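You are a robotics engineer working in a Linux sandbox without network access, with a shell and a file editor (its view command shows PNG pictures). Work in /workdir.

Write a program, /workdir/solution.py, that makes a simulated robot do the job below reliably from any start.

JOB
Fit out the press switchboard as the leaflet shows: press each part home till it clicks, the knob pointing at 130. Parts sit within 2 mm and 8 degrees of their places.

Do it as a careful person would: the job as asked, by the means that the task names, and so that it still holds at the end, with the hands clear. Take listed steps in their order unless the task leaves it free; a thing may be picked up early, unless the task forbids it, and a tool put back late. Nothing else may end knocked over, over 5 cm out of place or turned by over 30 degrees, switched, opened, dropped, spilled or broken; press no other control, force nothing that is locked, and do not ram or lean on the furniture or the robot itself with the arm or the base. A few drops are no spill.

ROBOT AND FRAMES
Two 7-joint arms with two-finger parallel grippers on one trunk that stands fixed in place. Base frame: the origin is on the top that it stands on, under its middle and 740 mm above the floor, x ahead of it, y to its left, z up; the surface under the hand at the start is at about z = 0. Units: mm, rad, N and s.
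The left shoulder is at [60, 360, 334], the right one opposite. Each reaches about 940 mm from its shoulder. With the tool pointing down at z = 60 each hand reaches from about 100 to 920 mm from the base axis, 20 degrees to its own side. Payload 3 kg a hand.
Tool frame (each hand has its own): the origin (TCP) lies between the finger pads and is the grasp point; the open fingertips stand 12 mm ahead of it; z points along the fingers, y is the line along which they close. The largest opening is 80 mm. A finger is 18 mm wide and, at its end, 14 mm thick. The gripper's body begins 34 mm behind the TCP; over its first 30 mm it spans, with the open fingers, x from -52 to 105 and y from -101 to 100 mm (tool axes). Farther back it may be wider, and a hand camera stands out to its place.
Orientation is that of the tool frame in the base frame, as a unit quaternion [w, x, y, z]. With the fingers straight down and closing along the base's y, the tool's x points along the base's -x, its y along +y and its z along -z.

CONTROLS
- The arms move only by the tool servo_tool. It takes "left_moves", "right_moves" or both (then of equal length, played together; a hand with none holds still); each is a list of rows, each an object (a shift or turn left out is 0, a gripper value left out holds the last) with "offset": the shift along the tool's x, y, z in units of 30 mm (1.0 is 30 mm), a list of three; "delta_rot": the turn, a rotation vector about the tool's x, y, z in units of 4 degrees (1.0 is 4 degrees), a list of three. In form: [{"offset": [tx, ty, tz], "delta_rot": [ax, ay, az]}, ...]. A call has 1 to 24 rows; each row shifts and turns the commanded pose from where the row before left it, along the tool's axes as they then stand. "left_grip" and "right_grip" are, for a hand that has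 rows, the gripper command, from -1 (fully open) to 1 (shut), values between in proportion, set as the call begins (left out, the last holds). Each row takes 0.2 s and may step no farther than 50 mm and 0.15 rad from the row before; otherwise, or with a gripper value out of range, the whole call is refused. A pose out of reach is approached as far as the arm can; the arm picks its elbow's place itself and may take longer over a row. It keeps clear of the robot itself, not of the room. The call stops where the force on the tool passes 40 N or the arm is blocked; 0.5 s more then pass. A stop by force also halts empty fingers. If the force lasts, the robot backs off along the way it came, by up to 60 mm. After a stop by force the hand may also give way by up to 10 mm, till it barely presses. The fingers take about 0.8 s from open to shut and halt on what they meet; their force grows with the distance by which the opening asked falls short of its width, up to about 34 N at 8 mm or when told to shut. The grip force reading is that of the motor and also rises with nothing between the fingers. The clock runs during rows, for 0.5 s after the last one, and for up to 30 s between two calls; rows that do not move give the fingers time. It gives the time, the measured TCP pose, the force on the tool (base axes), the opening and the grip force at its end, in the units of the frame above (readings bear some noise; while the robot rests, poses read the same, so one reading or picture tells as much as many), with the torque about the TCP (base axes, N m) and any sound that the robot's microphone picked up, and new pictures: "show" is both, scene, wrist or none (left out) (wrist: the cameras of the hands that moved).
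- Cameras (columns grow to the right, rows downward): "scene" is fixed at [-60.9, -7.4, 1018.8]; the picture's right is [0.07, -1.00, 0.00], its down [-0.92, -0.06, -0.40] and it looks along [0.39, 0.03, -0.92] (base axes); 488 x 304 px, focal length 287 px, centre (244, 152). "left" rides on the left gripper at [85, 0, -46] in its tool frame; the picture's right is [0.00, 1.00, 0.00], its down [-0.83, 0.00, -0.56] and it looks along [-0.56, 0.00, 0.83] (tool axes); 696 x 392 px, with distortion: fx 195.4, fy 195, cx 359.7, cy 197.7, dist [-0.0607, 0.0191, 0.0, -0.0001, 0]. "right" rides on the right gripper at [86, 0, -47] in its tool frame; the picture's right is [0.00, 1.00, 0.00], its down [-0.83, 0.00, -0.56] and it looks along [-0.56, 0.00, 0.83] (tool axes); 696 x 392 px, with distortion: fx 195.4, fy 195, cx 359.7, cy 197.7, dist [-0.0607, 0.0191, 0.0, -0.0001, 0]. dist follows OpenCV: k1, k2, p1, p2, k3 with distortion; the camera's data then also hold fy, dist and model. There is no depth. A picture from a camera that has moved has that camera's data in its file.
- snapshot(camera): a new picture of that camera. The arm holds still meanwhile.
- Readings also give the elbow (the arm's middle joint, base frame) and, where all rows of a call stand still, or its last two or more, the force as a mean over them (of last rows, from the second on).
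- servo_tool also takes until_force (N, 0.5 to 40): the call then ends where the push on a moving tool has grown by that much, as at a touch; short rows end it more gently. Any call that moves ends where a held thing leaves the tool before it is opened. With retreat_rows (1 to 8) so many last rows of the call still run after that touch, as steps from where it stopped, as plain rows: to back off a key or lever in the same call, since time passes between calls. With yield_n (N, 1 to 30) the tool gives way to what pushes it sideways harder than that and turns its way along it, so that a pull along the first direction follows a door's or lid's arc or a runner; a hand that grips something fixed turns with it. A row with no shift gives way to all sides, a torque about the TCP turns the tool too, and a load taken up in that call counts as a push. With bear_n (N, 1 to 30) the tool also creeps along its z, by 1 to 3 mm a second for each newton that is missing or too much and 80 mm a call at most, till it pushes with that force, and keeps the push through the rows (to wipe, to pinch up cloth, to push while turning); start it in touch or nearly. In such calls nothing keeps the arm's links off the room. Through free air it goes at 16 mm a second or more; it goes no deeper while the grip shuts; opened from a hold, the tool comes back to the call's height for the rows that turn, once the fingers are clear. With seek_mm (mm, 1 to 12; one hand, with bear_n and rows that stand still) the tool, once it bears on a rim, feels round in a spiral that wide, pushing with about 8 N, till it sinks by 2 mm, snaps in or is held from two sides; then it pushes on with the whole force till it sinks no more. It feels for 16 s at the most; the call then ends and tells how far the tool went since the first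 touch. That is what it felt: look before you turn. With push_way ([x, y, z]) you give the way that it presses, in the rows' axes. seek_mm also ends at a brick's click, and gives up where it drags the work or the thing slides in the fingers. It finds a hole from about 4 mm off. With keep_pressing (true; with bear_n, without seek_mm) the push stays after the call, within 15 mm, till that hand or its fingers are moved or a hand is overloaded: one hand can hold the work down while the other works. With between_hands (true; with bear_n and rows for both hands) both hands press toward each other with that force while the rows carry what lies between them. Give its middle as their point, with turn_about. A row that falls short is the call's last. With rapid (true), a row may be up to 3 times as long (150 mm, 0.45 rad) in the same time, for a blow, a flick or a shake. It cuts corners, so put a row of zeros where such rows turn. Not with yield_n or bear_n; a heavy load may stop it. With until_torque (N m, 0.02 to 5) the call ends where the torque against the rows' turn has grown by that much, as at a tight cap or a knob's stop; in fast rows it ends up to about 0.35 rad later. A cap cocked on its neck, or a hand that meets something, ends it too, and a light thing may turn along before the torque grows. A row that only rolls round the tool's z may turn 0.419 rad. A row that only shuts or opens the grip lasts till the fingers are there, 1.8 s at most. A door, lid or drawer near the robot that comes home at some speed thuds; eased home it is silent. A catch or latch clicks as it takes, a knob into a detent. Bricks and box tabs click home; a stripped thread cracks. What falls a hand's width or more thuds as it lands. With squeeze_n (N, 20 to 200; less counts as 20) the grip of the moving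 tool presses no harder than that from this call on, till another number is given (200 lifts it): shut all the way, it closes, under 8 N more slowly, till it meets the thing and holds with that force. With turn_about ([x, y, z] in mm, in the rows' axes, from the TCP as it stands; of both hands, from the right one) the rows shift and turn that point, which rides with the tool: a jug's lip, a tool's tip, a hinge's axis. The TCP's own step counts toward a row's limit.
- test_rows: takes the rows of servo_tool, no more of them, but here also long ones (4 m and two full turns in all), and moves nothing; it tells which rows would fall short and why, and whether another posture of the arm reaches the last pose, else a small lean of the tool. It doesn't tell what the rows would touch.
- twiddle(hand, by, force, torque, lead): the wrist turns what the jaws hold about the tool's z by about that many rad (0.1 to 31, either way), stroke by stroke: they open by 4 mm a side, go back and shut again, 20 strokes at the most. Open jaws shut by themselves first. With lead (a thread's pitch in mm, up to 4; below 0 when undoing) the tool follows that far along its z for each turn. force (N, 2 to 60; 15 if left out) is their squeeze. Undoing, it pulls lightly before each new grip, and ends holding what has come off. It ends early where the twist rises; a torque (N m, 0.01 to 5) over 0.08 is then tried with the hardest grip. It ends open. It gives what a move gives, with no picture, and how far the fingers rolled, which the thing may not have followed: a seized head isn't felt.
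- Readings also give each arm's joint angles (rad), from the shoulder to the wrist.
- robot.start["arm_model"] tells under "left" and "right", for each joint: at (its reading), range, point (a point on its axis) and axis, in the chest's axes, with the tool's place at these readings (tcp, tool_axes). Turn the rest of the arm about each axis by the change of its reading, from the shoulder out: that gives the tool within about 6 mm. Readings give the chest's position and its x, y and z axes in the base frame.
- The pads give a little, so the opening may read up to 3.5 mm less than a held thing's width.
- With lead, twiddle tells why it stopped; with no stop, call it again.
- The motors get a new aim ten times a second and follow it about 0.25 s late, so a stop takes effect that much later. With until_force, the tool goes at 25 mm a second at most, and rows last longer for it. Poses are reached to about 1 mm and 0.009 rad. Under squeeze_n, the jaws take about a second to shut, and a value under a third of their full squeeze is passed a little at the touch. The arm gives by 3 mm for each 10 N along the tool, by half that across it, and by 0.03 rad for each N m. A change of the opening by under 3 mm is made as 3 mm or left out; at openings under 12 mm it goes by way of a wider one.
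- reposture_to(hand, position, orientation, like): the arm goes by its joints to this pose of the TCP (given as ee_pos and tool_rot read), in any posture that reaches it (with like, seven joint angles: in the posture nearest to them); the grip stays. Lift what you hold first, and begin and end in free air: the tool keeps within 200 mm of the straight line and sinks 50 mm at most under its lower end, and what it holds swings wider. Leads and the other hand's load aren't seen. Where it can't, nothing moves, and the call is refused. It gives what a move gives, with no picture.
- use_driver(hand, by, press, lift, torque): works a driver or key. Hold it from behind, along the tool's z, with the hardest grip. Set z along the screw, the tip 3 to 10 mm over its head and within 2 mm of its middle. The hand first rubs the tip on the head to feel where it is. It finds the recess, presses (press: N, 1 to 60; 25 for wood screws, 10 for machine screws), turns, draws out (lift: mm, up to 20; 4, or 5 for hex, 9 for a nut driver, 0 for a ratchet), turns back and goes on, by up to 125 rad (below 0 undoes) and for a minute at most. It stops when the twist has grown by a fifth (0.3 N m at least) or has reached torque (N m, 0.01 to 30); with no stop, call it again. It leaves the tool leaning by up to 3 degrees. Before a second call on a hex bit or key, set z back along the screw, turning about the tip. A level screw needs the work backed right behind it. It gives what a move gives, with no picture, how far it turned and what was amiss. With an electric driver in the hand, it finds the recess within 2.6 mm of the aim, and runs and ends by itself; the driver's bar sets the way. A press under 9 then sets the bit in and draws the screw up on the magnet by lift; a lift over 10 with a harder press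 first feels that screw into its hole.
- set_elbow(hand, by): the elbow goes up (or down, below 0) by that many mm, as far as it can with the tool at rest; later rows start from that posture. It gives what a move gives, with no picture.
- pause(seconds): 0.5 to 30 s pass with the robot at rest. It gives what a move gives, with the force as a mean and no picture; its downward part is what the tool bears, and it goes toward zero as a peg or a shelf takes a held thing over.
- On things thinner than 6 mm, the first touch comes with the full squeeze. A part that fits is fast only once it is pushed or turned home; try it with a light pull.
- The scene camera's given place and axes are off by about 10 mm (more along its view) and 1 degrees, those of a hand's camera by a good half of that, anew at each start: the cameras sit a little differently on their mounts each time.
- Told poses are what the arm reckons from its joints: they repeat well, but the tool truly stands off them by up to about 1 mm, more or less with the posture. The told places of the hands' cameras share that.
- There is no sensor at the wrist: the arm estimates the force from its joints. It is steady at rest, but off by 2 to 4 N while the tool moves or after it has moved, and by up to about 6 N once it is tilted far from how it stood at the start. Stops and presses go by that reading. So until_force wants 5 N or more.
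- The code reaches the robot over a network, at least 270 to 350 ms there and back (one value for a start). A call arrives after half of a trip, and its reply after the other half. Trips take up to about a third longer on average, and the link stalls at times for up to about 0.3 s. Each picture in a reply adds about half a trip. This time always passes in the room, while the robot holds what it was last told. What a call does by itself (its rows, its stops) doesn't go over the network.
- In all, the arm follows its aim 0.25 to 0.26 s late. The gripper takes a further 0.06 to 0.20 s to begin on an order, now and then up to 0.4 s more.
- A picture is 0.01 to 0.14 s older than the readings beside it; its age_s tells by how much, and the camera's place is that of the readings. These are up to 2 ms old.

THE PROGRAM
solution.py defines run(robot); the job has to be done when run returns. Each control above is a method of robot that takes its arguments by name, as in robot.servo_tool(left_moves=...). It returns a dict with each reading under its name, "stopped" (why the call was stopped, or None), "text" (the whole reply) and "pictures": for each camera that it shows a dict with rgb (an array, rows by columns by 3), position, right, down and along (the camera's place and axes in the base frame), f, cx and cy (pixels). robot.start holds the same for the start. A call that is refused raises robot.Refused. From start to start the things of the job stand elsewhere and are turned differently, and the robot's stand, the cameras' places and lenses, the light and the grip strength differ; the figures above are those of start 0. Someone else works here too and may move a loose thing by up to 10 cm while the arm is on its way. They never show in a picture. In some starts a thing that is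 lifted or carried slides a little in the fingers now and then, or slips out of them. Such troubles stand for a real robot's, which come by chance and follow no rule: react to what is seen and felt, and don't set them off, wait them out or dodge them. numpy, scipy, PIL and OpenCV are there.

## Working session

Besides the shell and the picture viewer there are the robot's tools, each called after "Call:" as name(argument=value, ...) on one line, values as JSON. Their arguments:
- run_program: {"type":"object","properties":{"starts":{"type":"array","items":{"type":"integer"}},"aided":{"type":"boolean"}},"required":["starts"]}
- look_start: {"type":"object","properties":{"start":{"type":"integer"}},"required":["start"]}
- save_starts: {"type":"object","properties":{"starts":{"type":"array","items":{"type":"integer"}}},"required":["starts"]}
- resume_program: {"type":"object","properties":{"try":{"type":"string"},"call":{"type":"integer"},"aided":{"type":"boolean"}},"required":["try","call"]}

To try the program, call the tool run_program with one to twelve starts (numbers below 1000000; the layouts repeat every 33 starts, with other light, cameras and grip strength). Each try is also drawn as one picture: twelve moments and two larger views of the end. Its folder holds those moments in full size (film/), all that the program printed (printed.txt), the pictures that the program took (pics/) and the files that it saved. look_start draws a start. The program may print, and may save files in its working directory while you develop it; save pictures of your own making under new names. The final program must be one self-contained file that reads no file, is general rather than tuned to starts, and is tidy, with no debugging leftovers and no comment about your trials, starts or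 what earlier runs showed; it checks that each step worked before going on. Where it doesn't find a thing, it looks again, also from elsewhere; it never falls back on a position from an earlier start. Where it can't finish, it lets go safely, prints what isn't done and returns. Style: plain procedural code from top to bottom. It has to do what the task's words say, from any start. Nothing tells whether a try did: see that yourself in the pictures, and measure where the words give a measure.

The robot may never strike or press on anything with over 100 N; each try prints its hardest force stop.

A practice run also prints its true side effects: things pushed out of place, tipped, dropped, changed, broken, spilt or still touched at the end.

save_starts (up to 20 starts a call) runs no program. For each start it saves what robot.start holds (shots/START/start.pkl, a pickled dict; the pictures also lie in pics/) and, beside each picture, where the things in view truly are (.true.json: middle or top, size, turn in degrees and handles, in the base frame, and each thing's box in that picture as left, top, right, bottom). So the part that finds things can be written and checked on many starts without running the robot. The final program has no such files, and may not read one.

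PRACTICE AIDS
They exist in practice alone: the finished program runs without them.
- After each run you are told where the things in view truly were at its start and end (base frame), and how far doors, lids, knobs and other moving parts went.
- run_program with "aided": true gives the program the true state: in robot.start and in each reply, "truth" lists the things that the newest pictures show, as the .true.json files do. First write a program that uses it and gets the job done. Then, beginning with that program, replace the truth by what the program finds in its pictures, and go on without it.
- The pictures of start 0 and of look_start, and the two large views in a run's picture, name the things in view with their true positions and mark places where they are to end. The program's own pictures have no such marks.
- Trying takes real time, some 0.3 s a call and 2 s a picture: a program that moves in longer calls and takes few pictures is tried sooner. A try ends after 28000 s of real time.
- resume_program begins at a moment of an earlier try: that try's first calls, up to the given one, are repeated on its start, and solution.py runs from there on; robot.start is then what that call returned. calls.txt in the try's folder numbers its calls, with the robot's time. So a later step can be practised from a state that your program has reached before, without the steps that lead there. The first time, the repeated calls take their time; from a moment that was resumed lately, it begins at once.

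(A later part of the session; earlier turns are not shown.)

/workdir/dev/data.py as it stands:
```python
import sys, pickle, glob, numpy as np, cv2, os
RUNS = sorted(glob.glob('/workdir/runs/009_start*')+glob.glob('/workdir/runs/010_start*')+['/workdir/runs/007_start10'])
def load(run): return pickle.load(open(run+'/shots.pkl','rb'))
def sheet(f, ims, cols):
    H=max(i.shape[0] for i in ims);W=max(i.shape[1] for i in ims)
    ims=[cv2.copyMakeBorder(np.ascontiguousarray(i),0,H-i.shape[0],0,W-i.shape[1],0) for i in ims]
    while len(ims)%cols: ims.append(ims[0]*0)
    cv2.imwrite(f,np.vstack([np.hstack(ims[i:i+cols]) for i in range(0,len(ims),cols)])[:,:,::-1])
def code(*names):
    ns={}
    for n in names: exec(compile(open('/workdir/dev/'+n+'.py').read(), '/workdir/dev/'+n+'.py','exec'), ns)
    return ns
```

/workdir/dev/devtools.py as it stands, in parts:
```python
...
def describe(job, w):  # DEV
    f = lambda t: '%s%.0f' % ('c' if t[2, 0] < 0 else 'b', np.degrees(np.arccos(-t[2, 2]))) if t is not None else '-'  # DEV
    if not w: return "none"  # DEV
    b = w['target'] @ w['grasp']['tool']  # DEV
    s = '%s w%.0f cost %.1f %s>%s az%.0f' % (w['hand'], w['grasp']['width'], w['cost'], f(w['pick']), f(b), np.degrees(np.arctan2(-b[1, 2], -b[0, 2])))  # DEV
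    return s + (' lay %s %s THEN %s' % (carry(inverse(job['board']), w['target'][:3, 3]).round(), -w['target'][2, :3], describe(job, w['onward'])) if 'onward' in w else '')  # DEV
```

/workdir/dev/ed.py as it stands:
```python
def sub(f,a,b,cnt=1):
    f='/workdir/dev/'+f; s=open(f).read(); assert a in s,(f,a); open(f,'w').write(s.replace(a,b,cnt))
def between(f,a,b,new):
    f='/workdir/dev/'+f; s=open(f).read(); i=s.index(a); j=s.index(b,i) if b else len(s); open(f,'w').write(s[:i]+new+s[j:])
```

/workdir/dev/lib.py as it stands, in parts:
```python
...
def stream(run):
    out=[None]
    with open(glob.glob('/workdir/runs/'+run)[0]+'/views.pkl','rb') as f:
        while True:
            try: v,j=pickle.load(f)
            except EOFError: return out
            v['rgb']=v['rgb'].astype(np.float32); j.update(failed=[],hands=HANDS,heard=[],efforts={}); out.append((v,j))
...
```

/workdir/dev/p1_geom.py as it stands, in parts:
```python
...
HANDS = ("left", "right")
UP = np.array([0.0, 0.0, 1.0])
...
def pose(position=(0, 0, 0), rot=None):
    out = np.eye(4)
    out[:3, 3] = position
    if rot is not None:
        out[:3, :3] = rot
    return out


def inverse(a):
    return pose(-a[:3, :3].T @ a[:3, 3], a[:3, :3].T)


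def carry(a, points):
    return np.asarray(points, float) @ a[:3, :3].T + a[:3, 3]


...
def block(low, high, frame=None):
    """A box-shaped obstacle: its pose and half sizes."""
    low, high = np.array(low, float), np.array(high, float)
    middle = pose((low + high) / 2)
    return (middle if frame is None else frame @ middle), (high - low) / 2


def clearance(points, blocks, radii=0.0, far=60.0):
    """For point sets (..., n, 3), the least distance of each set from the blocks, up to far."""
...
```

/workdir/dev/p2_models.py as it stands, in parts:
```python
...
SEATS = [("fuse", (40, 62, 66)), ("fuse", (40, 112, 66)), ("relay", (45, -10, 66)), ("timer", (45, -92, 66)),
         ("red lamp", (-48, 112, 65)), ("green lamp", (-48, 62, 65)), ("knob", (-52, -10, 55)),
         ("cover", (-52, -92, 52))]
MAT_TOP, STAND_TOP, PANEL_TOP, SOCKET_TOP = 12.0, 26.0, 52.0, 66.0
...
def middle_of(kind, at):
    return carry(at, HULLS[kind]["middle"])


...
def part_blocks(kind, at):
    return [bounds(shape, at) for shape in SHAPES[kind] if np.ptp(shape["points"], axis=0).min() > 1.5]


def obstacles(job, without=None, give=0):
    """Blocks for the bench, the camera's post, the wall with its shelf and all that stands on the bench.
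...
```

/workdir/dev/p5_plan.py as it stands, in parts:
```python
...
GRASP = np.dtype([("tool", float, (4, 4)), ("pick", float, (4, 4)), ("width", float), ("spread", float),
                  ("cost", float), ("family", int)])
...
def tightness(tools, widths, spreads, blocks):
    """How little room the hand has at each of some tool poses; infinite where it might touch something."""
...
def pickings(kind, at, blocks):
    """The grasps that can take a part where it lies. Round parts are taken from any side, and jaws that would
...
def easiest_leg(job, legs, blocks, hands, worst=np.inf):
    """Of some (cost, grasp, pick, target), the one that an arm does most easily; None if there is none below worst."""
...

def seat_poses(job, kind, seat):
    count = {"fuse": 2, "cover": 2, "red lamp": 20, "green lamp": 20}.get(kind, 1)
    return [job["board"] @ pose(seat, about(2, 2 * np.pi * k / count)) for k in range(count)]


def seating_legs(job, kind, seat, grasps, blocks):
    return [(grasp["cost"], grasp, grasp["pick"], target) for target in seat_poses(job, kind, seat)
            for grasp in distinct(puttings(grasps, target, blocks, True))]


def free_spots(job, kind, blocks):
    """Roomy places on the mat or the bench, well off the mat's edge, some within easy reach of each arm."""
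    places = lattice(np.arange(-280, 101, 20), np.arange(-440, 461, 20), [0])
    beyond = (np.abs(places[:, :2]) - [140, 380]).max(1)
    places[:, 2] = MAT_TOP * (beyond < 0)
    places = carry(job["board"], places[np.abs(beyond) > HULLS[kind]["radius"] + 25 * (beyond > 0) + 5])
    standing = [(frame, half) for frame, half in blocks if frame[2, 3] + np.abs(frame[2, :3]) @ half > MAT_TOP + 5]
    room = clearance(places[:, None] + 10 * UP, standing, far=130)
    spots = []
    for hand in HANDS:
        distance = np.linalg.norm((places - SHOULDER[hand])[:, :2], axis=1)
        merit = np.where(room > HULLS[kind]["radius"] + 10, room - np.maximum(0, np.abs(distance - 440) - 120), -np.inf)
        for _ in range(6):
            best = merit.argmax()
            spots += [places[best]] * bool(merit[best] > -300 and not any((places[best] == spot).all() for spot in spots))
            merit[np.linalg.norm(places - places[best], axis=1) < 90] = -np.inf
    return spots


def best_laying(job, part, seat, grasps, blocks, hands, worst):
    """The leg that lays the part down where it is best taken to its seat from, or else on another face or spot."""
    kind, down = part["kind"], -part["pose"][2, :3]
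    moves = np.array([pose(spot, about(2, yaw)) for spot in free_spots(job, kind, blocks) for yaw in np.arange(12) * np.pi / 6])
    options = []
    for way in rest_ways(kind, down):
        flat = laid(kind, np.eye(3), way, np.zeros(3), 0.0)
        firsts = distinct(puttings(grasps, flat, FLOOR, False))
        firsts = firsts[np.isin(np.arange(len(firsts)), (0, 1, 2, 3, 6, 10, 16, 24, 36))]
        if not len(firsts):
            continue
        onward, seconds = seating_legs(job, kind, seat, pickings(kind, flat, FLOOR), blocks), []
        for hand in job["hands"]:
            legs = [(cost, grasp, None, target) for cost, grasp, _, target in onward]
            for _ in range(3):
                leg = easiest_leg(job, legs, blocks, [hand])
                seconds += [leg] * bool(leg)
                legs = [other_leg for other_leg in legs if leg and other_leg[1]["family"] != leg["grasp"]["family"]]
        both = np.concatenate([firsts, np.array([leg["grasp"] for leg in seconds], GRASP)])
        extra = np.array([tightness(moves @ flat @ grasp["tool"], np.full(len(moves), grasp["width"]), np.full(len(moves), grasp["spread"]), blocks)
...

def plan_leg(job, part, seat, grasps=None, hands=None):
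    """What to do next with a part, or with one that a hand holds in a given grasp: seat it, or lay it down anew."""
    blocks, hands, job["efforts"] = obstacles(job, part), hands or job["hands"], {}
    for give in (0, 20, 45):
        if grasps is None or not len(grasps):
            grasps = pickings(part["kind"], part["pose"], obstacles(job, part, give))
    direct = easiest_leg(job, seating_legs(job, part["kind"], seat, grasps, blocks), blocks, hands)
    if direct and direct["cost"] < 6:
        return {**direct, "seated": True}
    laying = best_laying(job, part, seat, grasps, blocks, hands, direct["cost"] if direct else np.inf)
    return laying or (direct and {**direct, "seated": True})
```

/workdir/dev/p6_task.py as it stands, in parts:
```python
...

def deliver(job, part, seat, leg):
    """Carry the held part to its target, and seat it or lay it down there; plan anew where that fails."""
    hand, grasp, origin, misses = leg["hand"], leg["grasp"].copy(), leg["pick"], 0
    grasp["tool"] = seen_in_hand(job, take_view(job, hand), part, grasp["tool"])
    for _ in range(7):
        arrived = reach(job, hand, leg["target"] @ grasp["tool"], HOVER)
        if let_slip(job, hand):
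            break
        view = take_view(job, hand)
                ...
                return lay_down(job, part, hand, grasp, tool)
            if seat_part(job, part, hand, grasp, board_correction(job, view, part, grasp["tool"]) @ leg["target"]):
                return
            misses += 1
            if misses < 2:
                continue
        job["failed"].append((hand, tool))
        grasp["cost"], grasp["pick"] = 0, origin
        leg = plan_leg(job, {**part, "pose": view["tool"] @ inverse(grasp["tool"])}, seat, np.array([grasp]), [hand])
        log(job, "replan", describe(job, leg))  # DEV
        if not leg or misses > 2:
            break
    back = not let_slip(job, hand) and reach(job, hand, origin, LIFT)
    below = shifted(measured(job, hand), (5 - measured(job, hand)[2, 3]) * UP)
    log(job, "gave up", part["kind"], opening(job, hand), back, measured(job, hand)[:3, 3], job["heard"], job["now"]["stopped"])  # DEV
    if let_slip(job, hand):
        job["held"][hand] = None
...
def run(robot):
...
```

```bash
cd /workdir; cat tmp/p.py; cat dev/lib.py; cat dev/devtools.py; cat dev/build.sh; cat dev/show.sh; ls runs | tr '\n' ' '; ls tmp/*.pkl
```

```text
import sys; sys.path.insert(0,'/workdir/dev')
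from data import *
import time
np.set_printoptions(precision=2,suppress=True,linewidth=170)
globals().update(NS:=code('p1_geom','devtools','p2_models','p3_arm','p4_vision','p5_plan'))
from multiprocessing import Pool
KIND={'fuse carrier':'fuse','heater relay':'relay','press timer':'timer','red pilot lamp':'red lamp','green pilot lamp':'green lamp','heat knob':'knob','terminal cover':'cover'}
CAL=pickle.load(open('/workdir/tmp/cal.pkl','rb')); R=pickle.load(open('/workdir/tmp/fits.pkl','rb'))
def scene(run):
    job=CAL[run]
    found=[(KIND[r[1][0]],r[2]) for r in R if r[0]==run]; job['parts']=[]
    for kind,seat in SEATS:
        m=[k for k,f in enumerate(found) if f[0]==kind]
        job['parts'].append(dict(kind=kind,seat=np.array(seat,float),pose=found.pop(m[0])[1] if m else None,exact=True,held=False))
    return job
def describe(job,w):
    a=w['pick']; b=w['target']@w['grasp']['tool']
    f=lambda t:'%s%2.0f'%('c' if t[2,0]<0 else 'b',np.degrees(np.arccos(-t[2,2])))
    s='%s w%2.0f %.1f %s>%s az%4.0f'%(w['hand'][0],w['grasp']['width'],w['cost'],f(a),f(b),np.degrees(np.arctan2(-b[1,2],-b[0,2])))
    if 'onward' in w: s+=' lay %s %s THEN '%(carry(inverse(job['board']),w['target'][:3,3])[:2].round(),-w['target'][2,:3].round(1))+(describe(job,w['onward']) if w['onward'] else 'stuck')
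    return s
def one(run):
    job=scene(run); out=[]
    for part in job['parts']:
        if part['pose'] is not None and (len(sys.argv)<2 or part['kind'] in sys.argv[1]):
            t=time.time(); w=plan_leg(job,part,part['seat'])
            out.append((part['kind'],'%-3s %-5s %s %s %2.0fs %s'%(run.split('start')[1],part['kind'][:5],carry(inverse(job['board']),part['pose'][:3,3])[:2].round(),-part['pose'][2,:3].round(1),time.time()-t,describe(job,w) if w else 'NONE')))
        part['pose']=seat_poses(job,part['kind'],part['seat'])[0]
    return out
if __name__=='__main__':
    for k,l in sorted(sum(Pool(2).map(one,RUNS,1),[]),key=lambda x:x[0]): print(' '.join(l.split()))
import sys; sys.path.insert(0,'/workdir/dev')
from data import *
import time,re
globals().update(NS:=code('p1_geom','devtools','p2_models','p3_arm','p4_vision','p5_plan','p6_task'))
np.set_printoptions(precision=2,suppress=True,linewidth=170)
NS['log']=lambda job,*w: print(*w)
def stream(run):
    out=[None]
    with open(glob.glob('/workdir/runs/'+run)[0]+'/views.pkl','rb') as f:
        while True:
            try: v,j=pickle.load(f)
            except EOFError: return out
            v['rgb']=v['rgb'].astype(np.float32); j.update(failed=[],hands=HANDS,heard=[],efforts={}); out.append((v,j))
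def pic(v,text=''):
    im=(255*(v['rgb']/255)**0.8).astype(np.uint8); cv2.putText(im,text,(3,16),0,.55,(255,255,0),1); return im
def overlay(job,view,shapes,frame,others,half=None,sc=2,reach=2,at=None,text=''):
    cam=camera_of(job,view); e=outline(view,cam,shapes,frame,others,2.5)
    im=(255*(view['rgb']/255)**0.75).astype(np.uint8); o=np.zeros(2)
    if half:
        c=np.round(project(view,cam,frame[:3,3] if at is None else at)); o=c-half
        im=cv2.getRectSubPix(im,(2*half+1,2*half+1),(float(c[0]),float(c[1])))
    im=cv2.resize(im,None,fx=sc,fy=sc,interpolation=cv2.INTER_CUBIC)
    if len(e['points']):
        off,cl=find_edges(view,e,reach)
        for p,a,b in zip(e['pixels'],off,cl):
            q=np.round((p-o+.5)*sc-.5).astype(int)
            cv2.circle(im,(int(q[0]),int(q[1])),0 if sc<3 else 1,(0,255,255) if abs(a)<0.7 and b>.25 else (255,0,255),-1)
    cv2.putText(im,text,(2,12),0,0.42,(255,255,0),1)
    return im


import pickle, time as _time  # DEV
np.set_printoptions(precision=1, suppress=True, linewidth=170)  # DEV
NAMES = {'fuse': 'fuse', 'relay': 'relay', 'timer': 'timer', 'red lamp': 'red pilot', 'green lamp': 'green pilot', 'knob': 'knob', 'cover': 'cover'}  # DEV
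def log(job, *words):  # DEV
    with open("log.txt", "a") as f: print("[%.0f|%.0f|v%d]" % (job["now"]["time"], _time.process_time(), job.get("count", 0)), *words, file=f)  # DEV
def keep_view(job, view):  # DEV
    job["count"] = job.get("count", 0) + 1  # DEV
    with open("views.pkl", "ab") as f: pickle.dump(({**view, "rgb": view["rgb"].astype(np.uint8)}, {k: job[k] for k in ("board", "mount", "shift", "held", "now", "aim", "camera to tool")} | {"parts": [{k: v for k, v in p.items() if k != "views"} for p in job["parts"]], "now": {k: v for k, v in job["now"].items() if k != "pictures"}}), f)  # DEV
def brief(a, b):  # DEV
    return "%s %s" % (a[:3, 3] - b[:3, 3], np.degrees(turn_vector(a[:3, :3] @ b[:3, :3].T)))  # DEV
def describe(job, w):  # DEV
    f = lambda t: '%s%.0f' % ('c' if t[2, 0] < 0 else 'b', np.degrees(np.arccos(-t[2, 2]))) if t is not None else '-'  # DEV
    if not w: return "none"  # DEV
    b = w['target'] @ w['grasp']['tool']  # DEV
    s = '%s w%.0f cost %.1f %s>%s az%.0f' % (w['hand'], w['grasp']['width'], w['cost'], f(w['pick']), f(b), np.degrees(np.arctan2(-b[1, 2], -b[0, 2])))  # DEV
    return s + (' lay %s %s THEN %s' % (carry(inverse(job['board']), w['target'][:3, 3]).round(), -w['target'][2, :3], describe(job, w['onward'])) if 'onward' in w else '')  # DEV
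#!/bin/bash
cd /workdir/dev
if [ "$1" = final ]; then cat p1_geom.py p2_models.py p3_arm.py p4_vision.py p5_plan.py p6_task.py | grep -v '# DEV$' > ../solution.py
else cat p1_geom.py devtools.py p2_models.py p3_arm.py p4_vision.py p5_plan.py p6_task.py > ../solution.py; fi
python -m py_compile ../solution.py && wc -l ../solution.py
#!/bin/bash
# show.sh run [pattern]: condensed log
cut -c1-${W:-200} /workdir/runs/$1/log.txt | grep -E "${2:-.}" | grep -vE "${3:-zzzz}" | sed -e 's/array(//g' -e 's/  */ /g' -e 's/stopped in row [0-9]* ([a-z]* hand): //' -e 's/; the commanded pose.*//'
002_start1 004_start0 005_start0 006_start0 007_start10 008_start23 009_start21 009_start5 009_start6 010_start16 010_start17 010_start19 010_start2 010_start22 010_start29 010_start32 010_start9 011_start17 011_start2 012_start2 012_start3 012_start7 013_start1 013_start17 013_start2 013_start3 014_start0 014_start1 014_start3 014_start4 014_start5 014_start6 014_start7 014_start8 tmp/cal.pkl
tmp/fits.pkl
tmp/he0.pkl
```

```bash
cd /workdir/dev; cat p4_vision.py
```

```text
# ---------------------------------------------------------------- pictures

TONES = {"panel": (1.66, 0, 0.03), "white": (1.78, 0, 0.02), "label": (1.7, 0.02, 0.04), "mat": (1.49, -0.27, 0),
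         "wood": (1.57, 0.28, 0.04), "brown": (1.44, 0.3, -0.03), "brass": (1.5, 0.65, 0.3), "hole": (1.05, 0.08, 0),
         "orange": (1.49, 0.87, 0.14), "blue": (1.5, -0.62, -0.05), "red": (1.4, 0.88, -0.48), "hand": (1.6, 0, 0),
         "green": (1.42, -0.25, 0.7), "black": (1.25, 0, 0), "face": (1.42, 0, 0), "yellow": (1.55, 1.0, 0.55)}
# Gloss fades a colour along a curve in the plane of the two hue axes.
HUES = {"mat": [(-0.33, 0), (-0.17, 0)], "wood": [(0.17, 0.03), (0.3, 0.02), (0.42, 0.09)],
        "grey": [(-0.02, 0.01), (0.02, 0.04)], "cloth": [(-0.22, -0.1), (-0.4, -0.15)],
        "orange": [(0.3, -0.09), (0.65, 0.03), (1.4, 0.4)], "yellow": [(0.42, 0.2), (1.4, 0.85)],
        "red": [(0.2, -0.2), (0.9, -0.5), (1.3, -0.45)], "green": [(-0.12, 0.25), (-0.2, 0.6), (-0.5, 1.0)],
        "blue": [(-0.47, -0.07), (-1.0, 0)]}
TAKEN_FOR = {"grey": ("panel", "white", "black", "face", "hole", "brown"), "orange": ("brown",), "yellow": ("brass",)}
TONE_AXES = np.array([[0.12, 0.12, 0.12], [0.7, 0, -0.7], [-0.5, 1, -0.5]], np.float32).T
TABLE = box(780, 1600, -30, 0, "wood", (-25, 270))
FINGER = [solid(lattice((-9, 9), (0, 14), (-6, 12)), "hand"),
          solid(np.vstack([lattice((-9.5, 9.5), (0, 15), [-6]), lattice((-10.5, 10.5), (12, 26), [-25])]), "hand"),
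          solid(np.vstack([lattice((-11, 11), (12, 27), [-25]), lattice((-11, 11), (0, 27), [-36])]), "hand")]
PALM = box(38, 206, -115, -32, "hand")


def tone(rgb):
    """Brightness (given little weight), red against blue and green against both, on a log scale."""
    return np.log(np.asarray(rgb, np.float32) + 8) @ TONE_AXES


def told_camera(picture):
    axes = np.column_stack([picture["right"], picture["down"], picture["along"]])
    return pose(picture["position"], turn(turn_vector(axes)))


def take_view(job, hand):
    picture = job["robot"].snapshot(camera=hand)["pictures"][hand]
    told = shifted(told_camera(picture), job["shift"][hand])
    view = {"hand": hand, "rgb": picture["rgb"].astype(np.float32), "told": told, "tool": told @ job["camera to tool"][hand],
            "width": opening(job, hand), "bend": picture["dist"][:2],
            "focal": np.array([picture["f"], picture["fy"]]), "centre": np.array([picture["cx"], picture["cy"]])}
    keep_view(job, view)  # DEV
    return view


def camera_of(job, view):
    return view["told"] @ job["mount"][view["hand"]]


def bend(view, flat):
    square = np.minimum((flat * flat).sum(-1, keepdims=True), 6)
    return 1 + view["bend"][0] * square + view["bend"][1] * square * square


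def project(view, camera, points):
    local = (np.asarray(points, float) - camera[:3, 3]) @ camera[:3, :3]
    flat = local[..., :2] / np.maximum(local[..., 2:], 1)
    return flat * bend(view, flat) * view["focal"] + view["centre"]


def rays_through(view, camera, pixels):
    flat = seen = (pixels - view["centre"]) / view["focal"]
    for _ in range(6):
        flat = seen / bend(view, flat)
    return unit(np.concatenate([flat, np.ones_like(flat[..., :1])], -1)) @ camera[:3, :3].T


def in_picture(view, pixels, margin=2):
    return np.all((pixels > margin) & (pixels < np.array(view["rgb"].shape[1::-1]) - 1 - margin), axis=-1)


def sample(image, pixels):
    return cv2.remap(image, np.clip(pixels, -9, 9999).astype(np.float32), None, cv2.INTER_LINEAR,
                     borderMode=cv2.BORDER_REPLICATE)


def hand_in(view):
    """The solids of the hand that carries the camera."""
    return [([PALM], view["tool"])] + [
        (FINGER, view["tool"] @ pose([0, side * view["width"] / 2, 0], about(2, (side < 0) * np.pi))) for side in (-1, 1)]


def cast(groups, eye, rays):
    """For each ray, the distance to the first solid that it meets and that solid's number (-1 for none)."""
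    depth, hit, first = np.full(len(rays), np.inf), np.full(len(rays), -1), 0
    for shapes, frame in groups:
        start, ways = (eye - frame[:3, 3]) @ frame[:3, :3], rays @ frame[:3, :3]
        towards = np.array([shape["middle"] for shape in shapes]) - start
        spare = (towards ** 2).sum(1) - [shape["radius"] ** 2 for shape in shapes]
        close = np.maximum(towards @ ways.T, 0) ** 2 > spare[:, None]
        for k in np.nonzero(close.any(1))[0]:
            which, planes = np.nonzero(close[k])[0], shapes[k]["planes"]
            rate = planes[:, :3] @ ways[which].T + 1e-12
            reach = -(planes[:, :3] @ start + planes[:, 3])[:, None] / rate
            enter, leave = np.where(rate < 0, reach, -np.inf).max(0), np.where(rate > 0, reach, np.inf).min(0)
            nearer = (enter < leave) & (enter > 0) & (enter < depth[which])
            depth[which[nearer]], hit[which[nearer]] = enter[nearer], first + k
        first += len(shapes)
    return depth, hit


# ---------------------------------------------------------------- fitting shapes to edges

def outline(view, camera, shapes, frame, others, spacing):
    """Points on the visible outlines of some solids, with the change of tone that is expected across them."""
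    found = []
    for number, shape in enumerate(shapes):
        points = carry(frame, shape["points"])
        local = (points - camera[:3, 3]) @ camera[:3, :3]
        if local[:, 2].min() < 10:
            continue
        flat = local[:, :2] / local[:, 2:] * view["focal"]
        order = cv2.convexHull(flat.astype(np.float32), returnPoints=False)[:, 0]
        order = np.append(order, order[0])
        run = np.append(0, np.cumsum(np.linalg.norm(np.diff(flat[order], axis=0), axis=1)))
        count = int(np.clip(run[-1] / spacing, 8, 120))
        marks = (np.arange(count) + 0.5) * run[-1] / count
        side = np.searchsorted(run, marks) - 1
        share = ((marks - run[side]) / (run[side + 1] - run[side]))[:, None]
        a, b = points[order[side]], points[order[side + 1]]
        found.append(np.column_stack([a + (b - a) * share, unit(b - a), np.full((count, 2), (number, run[-1] / count))]))
    found = np.vstack(found) if found else np.zeros((0, 8))
    points, number = found[:, :3], found[:, 6].astype(int)
    pixels = project(view, camera, points)
    normals = unit(project(view, camera, points + 0.05 * found[:, 3:6]) - pixels)[:, ::-1] * [1, -1]
    groups = [(shapes, frame)] + hand_in(view) + others
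    colours = np.array([shape["colour"] for solids, _ in groups for shape in solids] + ["wood"])
    probes = pixels + normals * np.array([-0.6, 1.2, -3.5, 3.5])[:, None, None]
    depth, hit = (v.reshape(4, -1) for v in cast(groups, camera[:3, 3], rays_through(view, camera, probes).reshape(-1, 3)))
    distance = np.linalg.norm(points - camera[:3, 3], axis=1)
    covered = (colours[hit] == "hand") & (depth < distance + 3)
    keep = (hit[0] == number) & (colours[hit[1]] != colours[number]) & ~covered.any(0) & in_picture(view, pixels, 4)
    keep &= (depth[1] > distance - 4) & (colours[hit[1]] != "hand")
    tones = np.array([TONES[colour] for colour in colours])
    behind = tones[hit[1]]
    if len(points):
        behind = np.where(hit[1][:, None] < 0, tone(sample(view["rgb"], (pixels + 6 * normals)[None])[0]), behind)
    return {"points": points[keep], "pixels": pixels[keep], "normals": normals[keep], "number": number[keep],
            "length": found[keep, 7], "change": (tones[number] - behind)[keep]}


def find_edges(view, edge, reach):
    """How far out along each normal the expected edge is found, and how clearly (0 to 1)."""
    steps = np.arange(-2 * reach - 4, 2 * reach + 4.1) / 2
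    along = edge["normals"][:, None, ::-1] * [0.7, -0.7]
    places = edge["pixels"][:, None] + edge["normals"][:, None] * steps[:, None]
    profile = (sample(view["rgb"], places + along) + sample(view["rgb"], places - along)) / 2
    tones = tone(profile)
    change, drop = tones[:, :-4] - tones[:, 4:], np.linalg.norm(profile[:, :-4] - profile[:, 4:], axis=2)
    size = np.linalg.norm(change, axis=2)
    likeness = np.maximum((change * unit(edge["change"])[:, None]).sum(2) / (size + 1e-6), 0)
    peak = (drop[:, 1:-1] >= drop[:, :-2]) & (drop[:, 1:-1] >= drop[:, 2:])
    clear = (likeness * size / (size + 0.04 + 0.1 * np.linalg.norm(edge["change"], axis=1)[:, None]))[:, 1:-1] * peak
    best = (clear * np.exp(-0.35 * (steps[3:-3] / reach) ** 2)).argmax(1)
    before, at, after = np.take_along_axis(drop, best[:, None] + np.arange(3), 1).T
    fine = np.clip((after - before) / np.maximum(2 * (2 * at - before - after), 1e-3), -0.5, 0.5)
    return steps[3:-3][best] + fine / 2, clear[np.arange(len(best)), best]


def fit(job, views, shapes, frame, others, reaches, spread=np.diag([30, 30, 30, 1, 1, 1]), prior=None, calibrate=False):
    """Move some solids onto their edges in the views, searching so many pixels wide in each round.

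    The pose is drawn toward the prior; the columns of spread are the shifts and turns by which it may be off.
    With calibrate, the camera's mount is corrected too. Returns the pose, the share of the outline that
    was found and the evidence for the fit.
    """
    prior = frame if prior is None else prior
    slips = np.zeros((len(views), 3))
    size = 12 + 3 * len(views)
    for reach in reaches:
        rows, errors, clarity, lengths = [np.zeros((0, size))], [[]], [[]], [[]]
        for k, view in enumerate(views):
            camera = shifted(camera_of(job, view), slips[k])
            edge = outline(view, camera, shapes, frame, others, 2 + reach / 3)
            if not len(edge["points"]):
                continue
            offset, clear = find_edges(view, edge, reach)
            moved = project(view, camera, edge["points"][:, None] + 0.1 * np.eye(3)) - edge["pixels"][:, None]
            slope = (moved * edge["normals"][:, None]).sum(2) / 0.1
            row = np.zeros((len(offset), size))
            row[:, :3], row[:, 3:6] = slope, np.cross(edge["points"] - frame[:3, 3], slope)
            if calibrate:
                row[:, 6:9] = -slope @ camera[:3, :3]
                row[:, 9:12] = -np.cross(edge["points"] - camera[:3, 3], slope) @ camera[:3, :3]
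            row[:, 12 + 3 * k:15 + 3 * k] = -slope
            for pile, values in ((rows, row), (errors, offset), (clarity, clear), (lengths, edge["length"])):
                pile.append(values)
        rows, errors, clarity, lengths = (np.concatenate(pile) for pile in (rows, errors, clarity, lengths))
        mount = job["mount"][views[0]["hand"]]
        ties = np.diag([0] * 6 + [1 / 7, 1 / 7, 1 / 14, 80, 80, 80] + [1 / 0.4] * slips.size)
        ties[:6, :6] = np.linalg.inv(spread)
        strayed = ties @ np.concatenate([frame[:3, 3] - prior[:3, 3], turn_vector(frame[:3, :3] @ prior[:3, :3].T),
                                         mount[:3, 3], turn_vector(mount[:3, :3]), slips.ravel()])
        change = np.zeros(size)
        for tolerance in np.maximum(reach * np.array([0.6, 0.4, 0.3, 0.2, 0.15]), 0.5):
            weight = lengths * clarity / (1 + ((errors - rows @ change) / tolerance) ** 2) ** 2
            change = np.linalg.solve(rows.T @ (rows * weight[:, None]) + ties.T @ ties,
                                     rows.T @ (errors * weight) - ties.T @ strayed)
        frame = nudged(frame, change[:6], frame[:3, 3])
        slips += change[12:].reshape(-1, 3)
        if calibrate:
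            job["mount"][views[0]["hand"]] = mount @ pose(change[6:9], turn(change[9:12]))
    agreed = clarity * np.exp(-((errors - rows @ change) / 1.0) ** 2)
    return frame, (agreed * lengths).sum() / (lengths.sum() + 20), ((agreed - 0.3) * lengths).sum()


# ---------------------------------------------------------------- the switchboard

def spot_board(job, view):
    """The switchboard's rough pose, by matching its look from above to a picture, and how well it matches."""
    grid = lattice(np.arange(-120, 121, 4), np.arange(-168, 169, 4), [0]).reshape(61, 85, 3)
    shapes = SWITCHBOARD + UNDERLAY + [TABLE]
    eye = np.array([0, 0, 1e4])
    hit = cast([(shapes, pose())], eye, unit(grid.reshape(-1, 3) - eye))[1]
    pattern = np.array([TONES[shape["colour"]] for shape in shapes], np.float32)[hit].reshape(grid.shape)
    tones, camera = tone(cv2.GaussianBlur(view["rgb"], (0, 0), 1)), camera_of(job, view)
    steps = np.arange(-640, 641, 4.0)
    field = np.stack([*np.meshgrid(steps, steps, indexing="ij"), np.zeros((len(steps),) * 2)], -1)
    found = []
    for yaw in np.radians(np.arange(-40, 41, 2)):
        frame = pose([camera[0, 3], camera[1, 3], PANEL_TOP], about(2, yaw))
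        match = cv2.matchTemplate(sample(tones, project(view, camera, carry(frame, field))), pattern, cv2.TM_CCOEFF_NORMED)
        row, column = np.unravel_index(match.argmax(), match.shape)
        found.append((match.max(), pose(carry(frame, field[row + 30, column + 42]) * [1, 1, 0], frame[:3, :3])))
    return max(found, key=lambda entry: entry[0])[::-1]


# ---------------------------------------------------------------- finding the parts

def bench_of(job):
    """The bench with all that is fixed to it, as groups of solids."""
    return [(SWITCHBOARD + UNDERLAY + [TABLE, LEAFLET], job["board"])]


def scenery(job, without):
    return bench_of(job) + [(SHAPES[part["kind"]], part["pose"]) for part in job["parts"]
                                  if part["pose"] is not None and part is not without]


def seen_at(job, view, pixels, groups):
    """The colour and the place in the switchboard's frame of what the known things would show at some pixels."""
    camera, groups = camera_of(job, view), groups + hand_in(view)
    rays = rays_through(view, camera, pixels)
    depth, hit = cast(groups, camera[:3, 3], rays)
    colours = np.array([shape["colour"] for shapes, _ in groups for shape in shapes] + ["hand"])[hit]
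    return colours, carry(inverse(job["board"]), camera[:3, 3] + rays * np.minimum(depth, 5000)[:, None])


def hue_mask(job, view, hues):
    """Where a picture has one of these hues, once its colour cast is taken from the mat, bench and panel."""
    if "hue" not in view:
        tones = tone(cv2.GaussianBlur(view["rgb"], (0, 0), 0.8))
        pixels = lattice(*(np.arange(4, size, 8) for size in tones.shape[1::-1]))
        colours, places = seen_at(job, view, pixels, bench_of(job))
        plain = np.isin(colours, ("mat", "wood", "panel")) & np.all(np.abs(places[:, :2] - [-30, 0]) < [190, 460], 1)
        columns, rows = pixels[plain].astype(int).T
        if plain.any():
            tones -= np.median(tones[rows, columns] - [TONES[colour] for colour in colours[plain]], axis=0)
        curves = [np.vstack([np.linspace(a, b, 25) for a, b in zip(way, way[1:])]) for way in HUES.values()]
        cells = lattice(np.arange(150), np.arange(150)) / 50 - 1.5
        table = np.argmin([cKDTree(curve).query(cells)[0] for curve in curves], axis=0).reshape(150, 150)
        index = np.clip(np.round((tones[..., 1:] + 1.5) * 50), 0, 149).astype(int)
        view["hue"], view["brightness"] = table[index[..., 0], index[..., 1]], tones[..., 0]
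        view["hue"][(view["hue"] == list(HUES).index("cloth")) & (view["brightness"] > 1.5)] = list(HUES).index("blue")
    return np.isin(view["hue"], [list(HUES).index(hue) for hue in hues])


def patches(job, view, part, hues):
    """The pixels of each patch of some hues that no known thing explains."""
    darkest, brightest = {"fuse": (1.3, 3), "knob": (0, 1.7)}.get(part["kind"], (0, 3))
    mask = hue_mask(job, view, hues) & (view["brightness"] > darkest) & (view["brightness"] < brightest)
    mask = cv2.morphologyEx(mask.astype(np.uint8), cv2.MORPH_OPEN, np.ones((3, 3), np.uint8))
    pixels = np.argwhere(mask)[:, ::-1]
    colours, places = seen_at(job, view, pixels, scenery(job, part))
    known = np.isin(colours, ["hand", "label", *hues, *(colour for hue in hues for colour in TAKEN_FOR.get(hue, ()))])
    known |= np.any(np.abs(places[:, :2] - [-10, 0]) > [340, 620], axis=1)
    mask[pixels[known, 1], pixels[known, 0]] = 0
    pixels = pixels[~known]
    labels = cv2.connectedComponents(cv2.dilate(mask, np.ones((3, 3), np.uint8)))[1][pixels[:, 1], pixels[:, 0]]
    return [pixels[labels == label] for label in np.nonzero(np.bincount(labels) > 14)[0]]


def sightings(job, views, part):
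    """Places where the views agree on something of the part's colour and size, each with a score, best first."""
    hue, height, area = LOOKS[part["kind"]]
    found = []
    for number, view in enumerate(views):
        camera = camera_of(job, view)
        for pixels in patches(job, view, part, [hue]):
            ray, right, down = rays_through(view, camera, pixels.mean(0) + [[0, 0], [1, 0], [0, 1]])
            distance = (camera[2, 3] - height) / max(-ray[2], 0.05)
            misfit = np.log(len(pixels) * np.linalg.norm(np.cross(right - ray, down - ray)) * distance ** 2 / area) / 0.6
            filled = len(pixels) / (np.pi * cv2.minEnclosingCircle(pixels.astype(np.float32))[1] ** 2)
            quality = np.exp(-misfit ** 2 / 2) * min(1, filled / (0.6 if part["kind"] in ROUND else 0.3)) ** 2
            if hue == "grey":
                brightness = np.median(view["brightness"][pixels[:, 1], pixels[:, 0]])
                quality *= (brightness > 1.54) == (part["kind"] == "fuse")
            if quality > 0.1:
                found.append([*(camera[:3, 3] + ray * distance), quality, number])
    found, places = np.array(found).reshape(-1, 5), []
    for place in found[:, :3]:
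        votes = np.zeros((len(views), 2))
        for number, view in enumerate(views):
            camera, own = camera_of(job, view), found[found[:, 4] == number]
            pixel = project(view, camera, place[None])
            weight = min(1, 300 / np.linalg.norm(place - camera[:3, 3])) ** 2 * (unit(camera[:3, 3] - place)[2])
            vote = (own[:, 3] * np.exp(-(np.linalg.norm(own[:, :3] - place, axis=1) / (12 + height)) ** 2)).max(initial=0)
            hidden = seen_at(job, view, pixel, bench_of(job))[0][0] not in ("mat", "wood")
            votes[number] = vote, weight * (vote > 0.1 or (in_picture(view, pixel, 12)[0] and not hidden))
        places.append((votes[:, 0] @ votes[:, 1] / (votes[:, 1].sum() + 0.3), place))
    places.sort(key=lambda entry: -entry[0])
    return [(score, place) for k, (score, place) in enumerate(places)
            if all(np.linalg.norm(place - better) > 32 for _, better in places[:k])]


def touching_planes(job, views, part, place):
    """Planes (normal, offset) through the cameras that touch the part's patch near a place."""
    planes = []
    for view in views:
        camera = camera_of(job, view)
        distance = np.linalg.norm(place - camera[:3, 3])
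        ahead = (place - camera[:3, 3]) / distance
        hues = [LOOKS[part["kind"]][0]] + ["yellow"] * ("lamp" in part["kind"])
        rays = [rays_through(view, camera, pixels) for pixels in patches(job, view, part, hues)]
        spreads = [np.linalg.norm(ray - ahead, axis=1) * distance / HULLS[part["kind"]]["radius"] for ray in rays]
        weights = [np.exp(-spread ** 2).sum() for spread in spreads]
        rays = [ray[spread < 1.5] for ray, spread, weight in zip(rays, spreads, weights) if weight > max(5, max(weights) / 4)]
        rays = np.vstack(rays + [np.zeros((0, 3))])
        if len(rays):
            sides = np.array([turn(ahead * a) @ unit(np.cross(ahead, [1, 0.3, 0])) for a in np.arange(16) * np.pi / 8])
            normals = unit(sides - ((rays @ sides.T) / (rays @ ahead)[:, None]).max(0)[:, None] * ahead)
            planes.append(np.column_stack([normals, normals @ camera[:3, 3]]))
    return planes


def rough_poses(kind, planes, count):
    """Different poses in which the part's coloured body touches the planes best."""
    body = [shape["points"] for shape in SHAPES[kind] if shape["colour"] == SHAPES[kind][0]["colour"] or "lamp" in kind]
    points = solid(np.vstack(body), None)["points"].astype(np.float32)
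    heights = np.linspace(-1, 1, 400)
    axes = about(2, np.arange(400) * np.pi * (3 - 5 ** 0.5)) @ about(1, np.arccos(heights))
    spins = about(2, np.zeros(1) if kind in ROUND else np.arange(18) * np.pi / 18)
    rots = (axes[:, None] @ spins).reshape(-1, 3, 3)
    normals = planes[:, :3]
    room = planes[:, 3] - np.array([((normal @ rots).astype(np.float32) @ points.T).max(1) for normal in normals]).T
    weight = np.ones_like(room)
    for _ in range(5):
        system = np.einsum("rm,mij->rij", weight, normals[:, :, None] * normals[:, None]) + 1e-6 * np.eye(3)
        places = np.linalg.solve(system, ((weight * room) @ normals)[..., None])[..., 0]
        weight = 1 / (1 + ((places @ normals.T - room) / 2) ** 2)
    cost, found = -np.log(weight).sum(1), []
    for _ in range(count):
        best = cost.argmin()
        found.append(pose(places[best], rots[best]))
        for variant in lookalikes(kind, found[-1]):
            alike = (rots * variant[:3, :3]).sum(1)
            cost[alike[:, 2] > 0.93 if kind in ROUND else alike.sum(1) > 2.85] = np.inf
    return found


def lookalikes(kind, at):
    """Poses in which the part's body has the same outline."""
    middle = pose(SHAPES[kind][0]["middle"])
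    flips = (0, np.pi) if kind in ("relay", "timer", "knob", "cover") else (0,)
    spins = np.arange(4) * np.pi / 2 if kind == "timer" else (0,) if kind in ROUND else (0, np.pi)
    return [at @ middle @ pose(rot=about(0, flip) @ about(2, spin)) @ inverse(middle) for flip in flips for spin in spins]


def pointer_turned(job, views, at):
    """The knob's pose, turned about its axis so that its pointer lies on the brightest streak of its top."""
    angles = np.radians(np.arange(0, 360, 2))
    streaks = carry(at, lattice(np.arange(4, 14), (0, -3.2, 3.2), [20]) @ about(2, angles).transpose(0, 2, 1))
    score = np.zeros(len(angles))
    for view in views:
        camera = camera_of(job, view)
        facing = max(0, unit(camera[:3, 3] - carry(at, [0, 0, 20])) @ at[:3, 2])
        values = tone(sample(view["rgb"], project(view, camera, streaks)))[..., 0].reshape(len(angles), -1, 3)
        score += facing * np.median(values[..., 0] - values[..., 1:].max(2), axis=1)
    return at @ pose(rot=about(2, angles[score.argmax()]))


def resting_poses(board, kind, at):
    """The poses in which the part could lie flat where it is, the most alike first."""
    ways, middle = rest_ways(kind, -at[2, :3]), middle_of(kind, at)
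    return [laid(kind, at[:3, :3], way, middle, ground_under(board, middle)) for way in ways[np.argsort(ways @ at[2, :3])]]


def settled_fit(job, views, part, at, reaches):
    """A fit of the whole part, held flat on the ground unless the edges show that it leans."""
    kind, others = part["kind"], scenery(job, part)
    free = fit(job, views, SHAPES[kind], at, others, reaches)
    flat = resting_poses(job["board"], kind, free[0])[0]
    if gap(flat, free[0])[1] > 0.2 or abs(middle_of(kind, flat)[2] - middle_of(kind, free[0])[2]) > 1.9:
        return free
    flat = fit(job, views, SHAPES[kind], flat, others, (2, 2), np.diag([30, 30, 0.5, 0.004, 0.004, 1]))
    return (*flat[:2], max(flat[2], free[2]) + 8) if flat[1] > free[1] - 0.04 else free


def pose_from_views(job, views, part, place, guess=None):
    """The part's pose near a place or a guess, from two or more views, and the share of its outline that they confirm."""
    kind, others = part["kind"], scenery(job, part)
    planes = touching_planes(job, views, part, place)
    starts = rough_poses(kind, np.vstack(planes), 6) if len(planes) > 1 else []
    if kind in ROUND and starts:
        starts += resting_poses(job["board"], kind, starts[0])
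    plain = SHAPES[kind][:{"relay": 1, "timer": 1, "knob": 3}.get(kind)]
    rough = [fit(job, views, plain, at, others, (5, 3, 2)) for at in starts]
    if guess is not None:
        rough.append(fit(job, views, plain, guess, others, (10, 7, 5, 3, 2)))
    if not rough:
        return None, 0
    rough.sort(key=lambda result: -result[2])
    options = [at for result in rough[:5 if kind == "knob" else 1] for at in lookalikes(kind, result[0])]
    if kind == "knob":
        options = [pointer_turned(job, views, at) for at in options]
    if kind in ("fuse", "cover"):
        options = [max(options, key=lambda at: at[2, 2])]
    results = sorted((settled_fit(job, views, part, at, (2, 2)) for at in options), key=lambda result: -result[2])
    job["dev"] = [round(r[2]) for r in results if r is results[0] or gap(r[0], results[0][0])[1] > 0.4]  # DEV
    return results[0][:2]
```

```bash
cd /workdir/dev
python - <<'E'
from ed import *
f='p5_plan.py'
sub(f,'''def seat_poses(job, kind, seat):
    count = {"fuse": 2, "cover": 2, "red lamp": 20, "green lamp": 20}.get(kind, 1)
''','''def seat_poses(job, kind):
    """The poses in which a part fits the next free seat of its kind."""
    seat = next(seat for wanted, seat in job["to do"] if wanted == kind)
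    count = {"fuse": 2, "cover": 2, "red lamp": 20, "green lamp": 20}.get(kind, 1)
''')
sub(f,'''def seating_legs(job, kind, seat, grasps, blocks):
    return [(grasp["cost"], grasp, grasp["pick"], target) for target in seat_poses(job, kind, seat)
''','''def seating_legs(job, kind, grasps, blocks):
    return [(grasp["cost"], grasp, grasp["pick"], target) for target in seat_poses(job, kind)
''')
sub(f,'''def free_spots(job, kind, blocks):''','''def standing(blocks):
    """The blocks that rise above the mat."""
    return [(frame, half) for frame, half in blocks if frame[2, 3] + np.abs(frame[2, :3]) @ half > MAT_TOP + 5]


def free_spots(job, kind, blocks):''')
sub(f,'''    standing = [(frame, half) for frame, half in blocks if frame[2, 3] + np.abs(frame[2, :3]) @ half > MAT_TOP + 5]
    room = clearance(places[:, None] + 10 * UP, standing, far=130)
''','''    room = clearance(places[:, None] + 10 * UP, standing(blocks) + job["reserved"], far=130)
''')
sub(f,'def best_laying(job, part, seat, grasps,','def best_laying(job, part, grasps,')
sub(f,'seating_legs(job, kind, seat, pickings(','seating_legs(job, kind, pickings(')
s=open(f).read()
s=s[:s.index('def plan_leg(')]+'''def plan_leg(job, part, grasps=None, hands=None):
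    """What to do next with a part, or with one that a hand holds in a given grasp: seat it, or lay it down anew."""
    blocks, hands, job["efforts"] = obstacles(job, part), hands or job["hands"], {}
    for give in (0, 20, 45):
        if grasps is None or not len(grasps):
            grasps = pickings(part["kind"], part["pose"], obstacles(job, part, give))
    due = part["kind"] == job["to do"][0][0]
    direct = easiest_leg(job, seating_legs(job, part["kind"], grasps, blocks), blocks, hands) if due else None
    if direct and direct["cost"] < 6:
        return {**direct, "seated": True}
    laying = best_laying(job, part, grasps, blocks, hands, cost_of(direct))
    return laying or (direct and {**direct, "seated": True})


def cost_of(leg):
    return leg["cost"] if leg else np.inf


def loose_parts(job):
    return [part for part in job["parts"] if part["pose"] is not None and not part["seated"]]


def in_the_way(job, part, worst):
    """The loose parts that block a much easier plan for a part; the room that this plan needs is kept free."""
    wish = plan_leg({**job, "parts": [thing for thing in job["parts"] if thing["seated"]]}, part)
    if cost_of(wish) + 3 >= worst:
        return []
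    last = wish.get("onward") or wish
    tools, grasps = np.array([wish["pick"], last["target"] @ last["grasp"]["tool"]]), np.array([wish["grasp"], last["grasp"]], GRASP)
    job["reserved"] += [block([-52, -102, -116], [108, 102, 12], tool @ pose(40 * UP * k)) for tool in tools for k in (0, -1)]
    costs = [(tightness(tools, grasps["width"], grasps["spread"], part_blocks(thing["kind"], thing["pose"])).sum(), thing)
             for thing in loose_parts(job) if thing is not part]
    return [thing for cost, thing in costs if cost > 1]
'''
open(f,'w').write(s)
f='p6_task.py'
sub(f,'def deliver(job, part, seat, leg):','def deliver(job, part, leg):')
sub(f,'''inverse(grasp["tool"])}, seat, np.array([grasp]), [hand])''','''inverse(grasp["tool"])}, np.array([grasp]), [hand])''')
E
cat > ../tmp/p.py <<'E'
import sys; sys.path.insert(0,'/workdir/dev')
from lib import *
from multiprocessing import Pool
KIND={'fuse carrier':'fuse','heater relay':'relay','press timer':'timer','red pilot lamp':'red lamp','green pilot lamp':'green lamp','heat knob':'knob','terminal cover':'cover'}
def scene(run):
    if run[:3]<'011':
        CAL=pickle.load(open('/workdir/tmp/cal.pkl','rb')); R=pickle.load(open('/workdir/tmp/fits.pkl','rb'))
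        job=CAL[run]
        found=[(KIND[r[1][0]],r[2]) for r in R if r[0]==run]; job['parts']=[]
        for kind,seat in SEATS:
            m=[k for k,f in enumerate(found) if f[0]==kind]
            job['parts'].append(dict(kind=kind,pose=found.pop(m[0])[1] if m else None,seated=False))
    else:
        S=stream(run)[1:]
        job=max(S,key=lambda s:sum(p['pose'] is not None for p in s[1]['parts'])-.5*sum(p['seated'] for p in s[1]['parts']))[1]
    job.update({'failed':[],'hands':HANDS,'efforts':{},'reserved':[],'to do':list(SEATS)})
    return job
def where(job,p): return '%s %s'%(carry(inverse(job['board']),middle_of(p['kind'],p['pose']))[:2].round().astype(int),-p['pose'][2,:3].round(1)+0)
def one(run):
    job=scene(run); out=[]; name=run.split('start')[1]; t=time.time()
    while job['to do']:
        kind=job['to do'][0][0]
        for n in range(8):
            loose=[p for p in loose_parts(job) if p['kind']==kind]
            if not loose: out.append('%s %s missing'%(name,kind)); part=None; break
            leg,part=min([(plan_leg(job,p),p) for p in loose],key=lambda x:cost_of(x[0]))
            if cost_of(leg)>13:
                bl=[b for p in loose for b in in_the_way(job,p,cost_of(leg))]
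                out.append('%s   hard %s %s %s blockers %s'%(name,kind,where(job,part),describe(job,leg),[b['kind'] for b in bl]))
                for b in bl:
                    l=plan_leg(job,b)
                    if l: leg,part=l,b; break
            if not leg: break
            if not leg['seated'] or leg['cost']>8: out.append('%s %s %s %s'%(name,part['kind'],where(job,part),describe(job,leg)))
            part['pose']=leg['target']
            if leg['seated']: break
        if part: part['pose']=seat_poses(job,kind)[0]; part['seated']=True
        job['to do'].pop(0); job['reserved']=[]
    return '\n'.join(' '.join(l.split()) for l in out)+'\n%s done %.0fs'%(name,time.time()-t)
if __name__=='__main__':
    for o in Pool(2).imap(one,sys.argv[1:]): print(o,flush=True)
E
cd ..; export OMP_NUM_THREADS=1 OPENBLAS_NUM_THREADS=1; timeout 570 python tmp/p.py 014_start0 014_start3 014_start4 014_start7
```

```text
0 hard fuse [-153 201] [ 0.3 -0.9 0.2] right w60 cost 18.4 c35>b48 az90 lay [ 40. -300. 38.] [ 0. -0. 1.] THEN none blockers ['timer']
0 timer [ 60 210] [ 0. 0. -1.] left w44 cost 0.8 b1>b0 az-180 lay [-220. -80. 11.] [-0. -0. -1.] THEN left w44 cost 0.4 b0>b0 az110
0 fuse [-153 201] [ 0.3 -0.9 0.2] right w60 cost 7.3 b23>b10 az-90 lay [ 40. -307. 25.] [-0. -0.96 0.28] THEN left w44 cost 4.9 c30>b76 az90
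0 hard red lamp [-174 -246] [0. 0. 1.] none blockers []
0 done 45s
3 fuse [-94 337] [ 0. -1. 0.3] left w60 cost 7.1 b10>b10 az90 lay [ 40. -347. 25.] [-0. -0.96 0.28] THEN left w44 cost 4.8 b42>c64 az90
3 fuse [-115 197] [ 0. -1. 0.3] left w60 cost 8.1 b6>b6 az150 lay [ 46. -344. 25.] [-0. -0.96 0.28] THEN left w44 cost 4.9 b50>c56 az90
3 relay [111 322] [0. 1. 0.] left w53 cost 7.6 b16>b16 az-150 lay [ 12. -226. 27.] [-0. 1. -0.] THEN right w36 cost 2.2 b50>c40 az-90
3 done 30s
4 hard fuse [-172 303] [0. 0. 1.] left w60 cost 18.7 b48>c26 az-60 lay [-216. -26. 13.] [-0. -0.96 0.28] THEN none blockers ['timer', 'fuse', 'timer']
4 timer [ 9 207] [0. 1. 0.] left w44 cost 3.2 b50>c40 az-60 lay [-220. 20. 11.] [-0. -0. -1.] THEN left w44 cost 0.6 c8>c8 az0
4 fuse [-76 332] [ 0. -1. 0.3] right w60 cost 8.0 c2>c2 az120 lay [ -24. -334. 25.] [-0. -0.96 0.28] THEN right w44 cost 4.2 b50>c56 az90
4 fuse [-172 303] [0. 0. 1.] left w60 cost 8.1 b48>c26 az-90 lay [-60. 333. 25.] [-0. -0.96 0.28] THEN left w44 cost 5.0 b50>c56 az90
4 red lamp [ -84 -376] [1. 0.1 0.1] right w21 cost 5.7 c6>c6 az127 lay [ -2. -437. 11.] [0.99 0.12 0.07] THEN right w21 cost 3.4 b46>c48 az-137
4 done 41s
7 hard fuse [ -4 214] [ 0. -1. 0.3] right w60 cost 19.3 c18>b56 az-120 lay [ 40. -340. 38.] [ 0. -0. 1.] THEN none blockers ['timer']
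7 timer [ 60 210] [ 0. 0. -1.] right w44 cost 0.8 c1>b0 az-180 lay [ 40. -320. 23.] [-0. -0. -1.] THEN right w44 cost 0.4 b8>b8 az0
7 fuse [ -4 214] [ 0. -1. 0.3] left w60 cost 6.3 b22>b22 az-60 lay [-96. 334. 25.] [-0. -0.96 0.28] THEN right w44 cost 3.7 b50>c56 az90
7 relay [-117 192] [0. 1. 0.] left w36 cost 2.5 b2>b2 az-60 lay [-92. 326. 27.] [-0. 1. -0.] THEN right w36 cost 2.0 b50>c40 az-90
7 cover [ 98 -225] [ 0. 0. -1.] right w29 cost 1.8 b12>b12 az-30 lay [ 40. -240. 12.] [-0. -0. -1.] THEN right w59 cost 1.1 c4>c4 az180
7 done 51s
```

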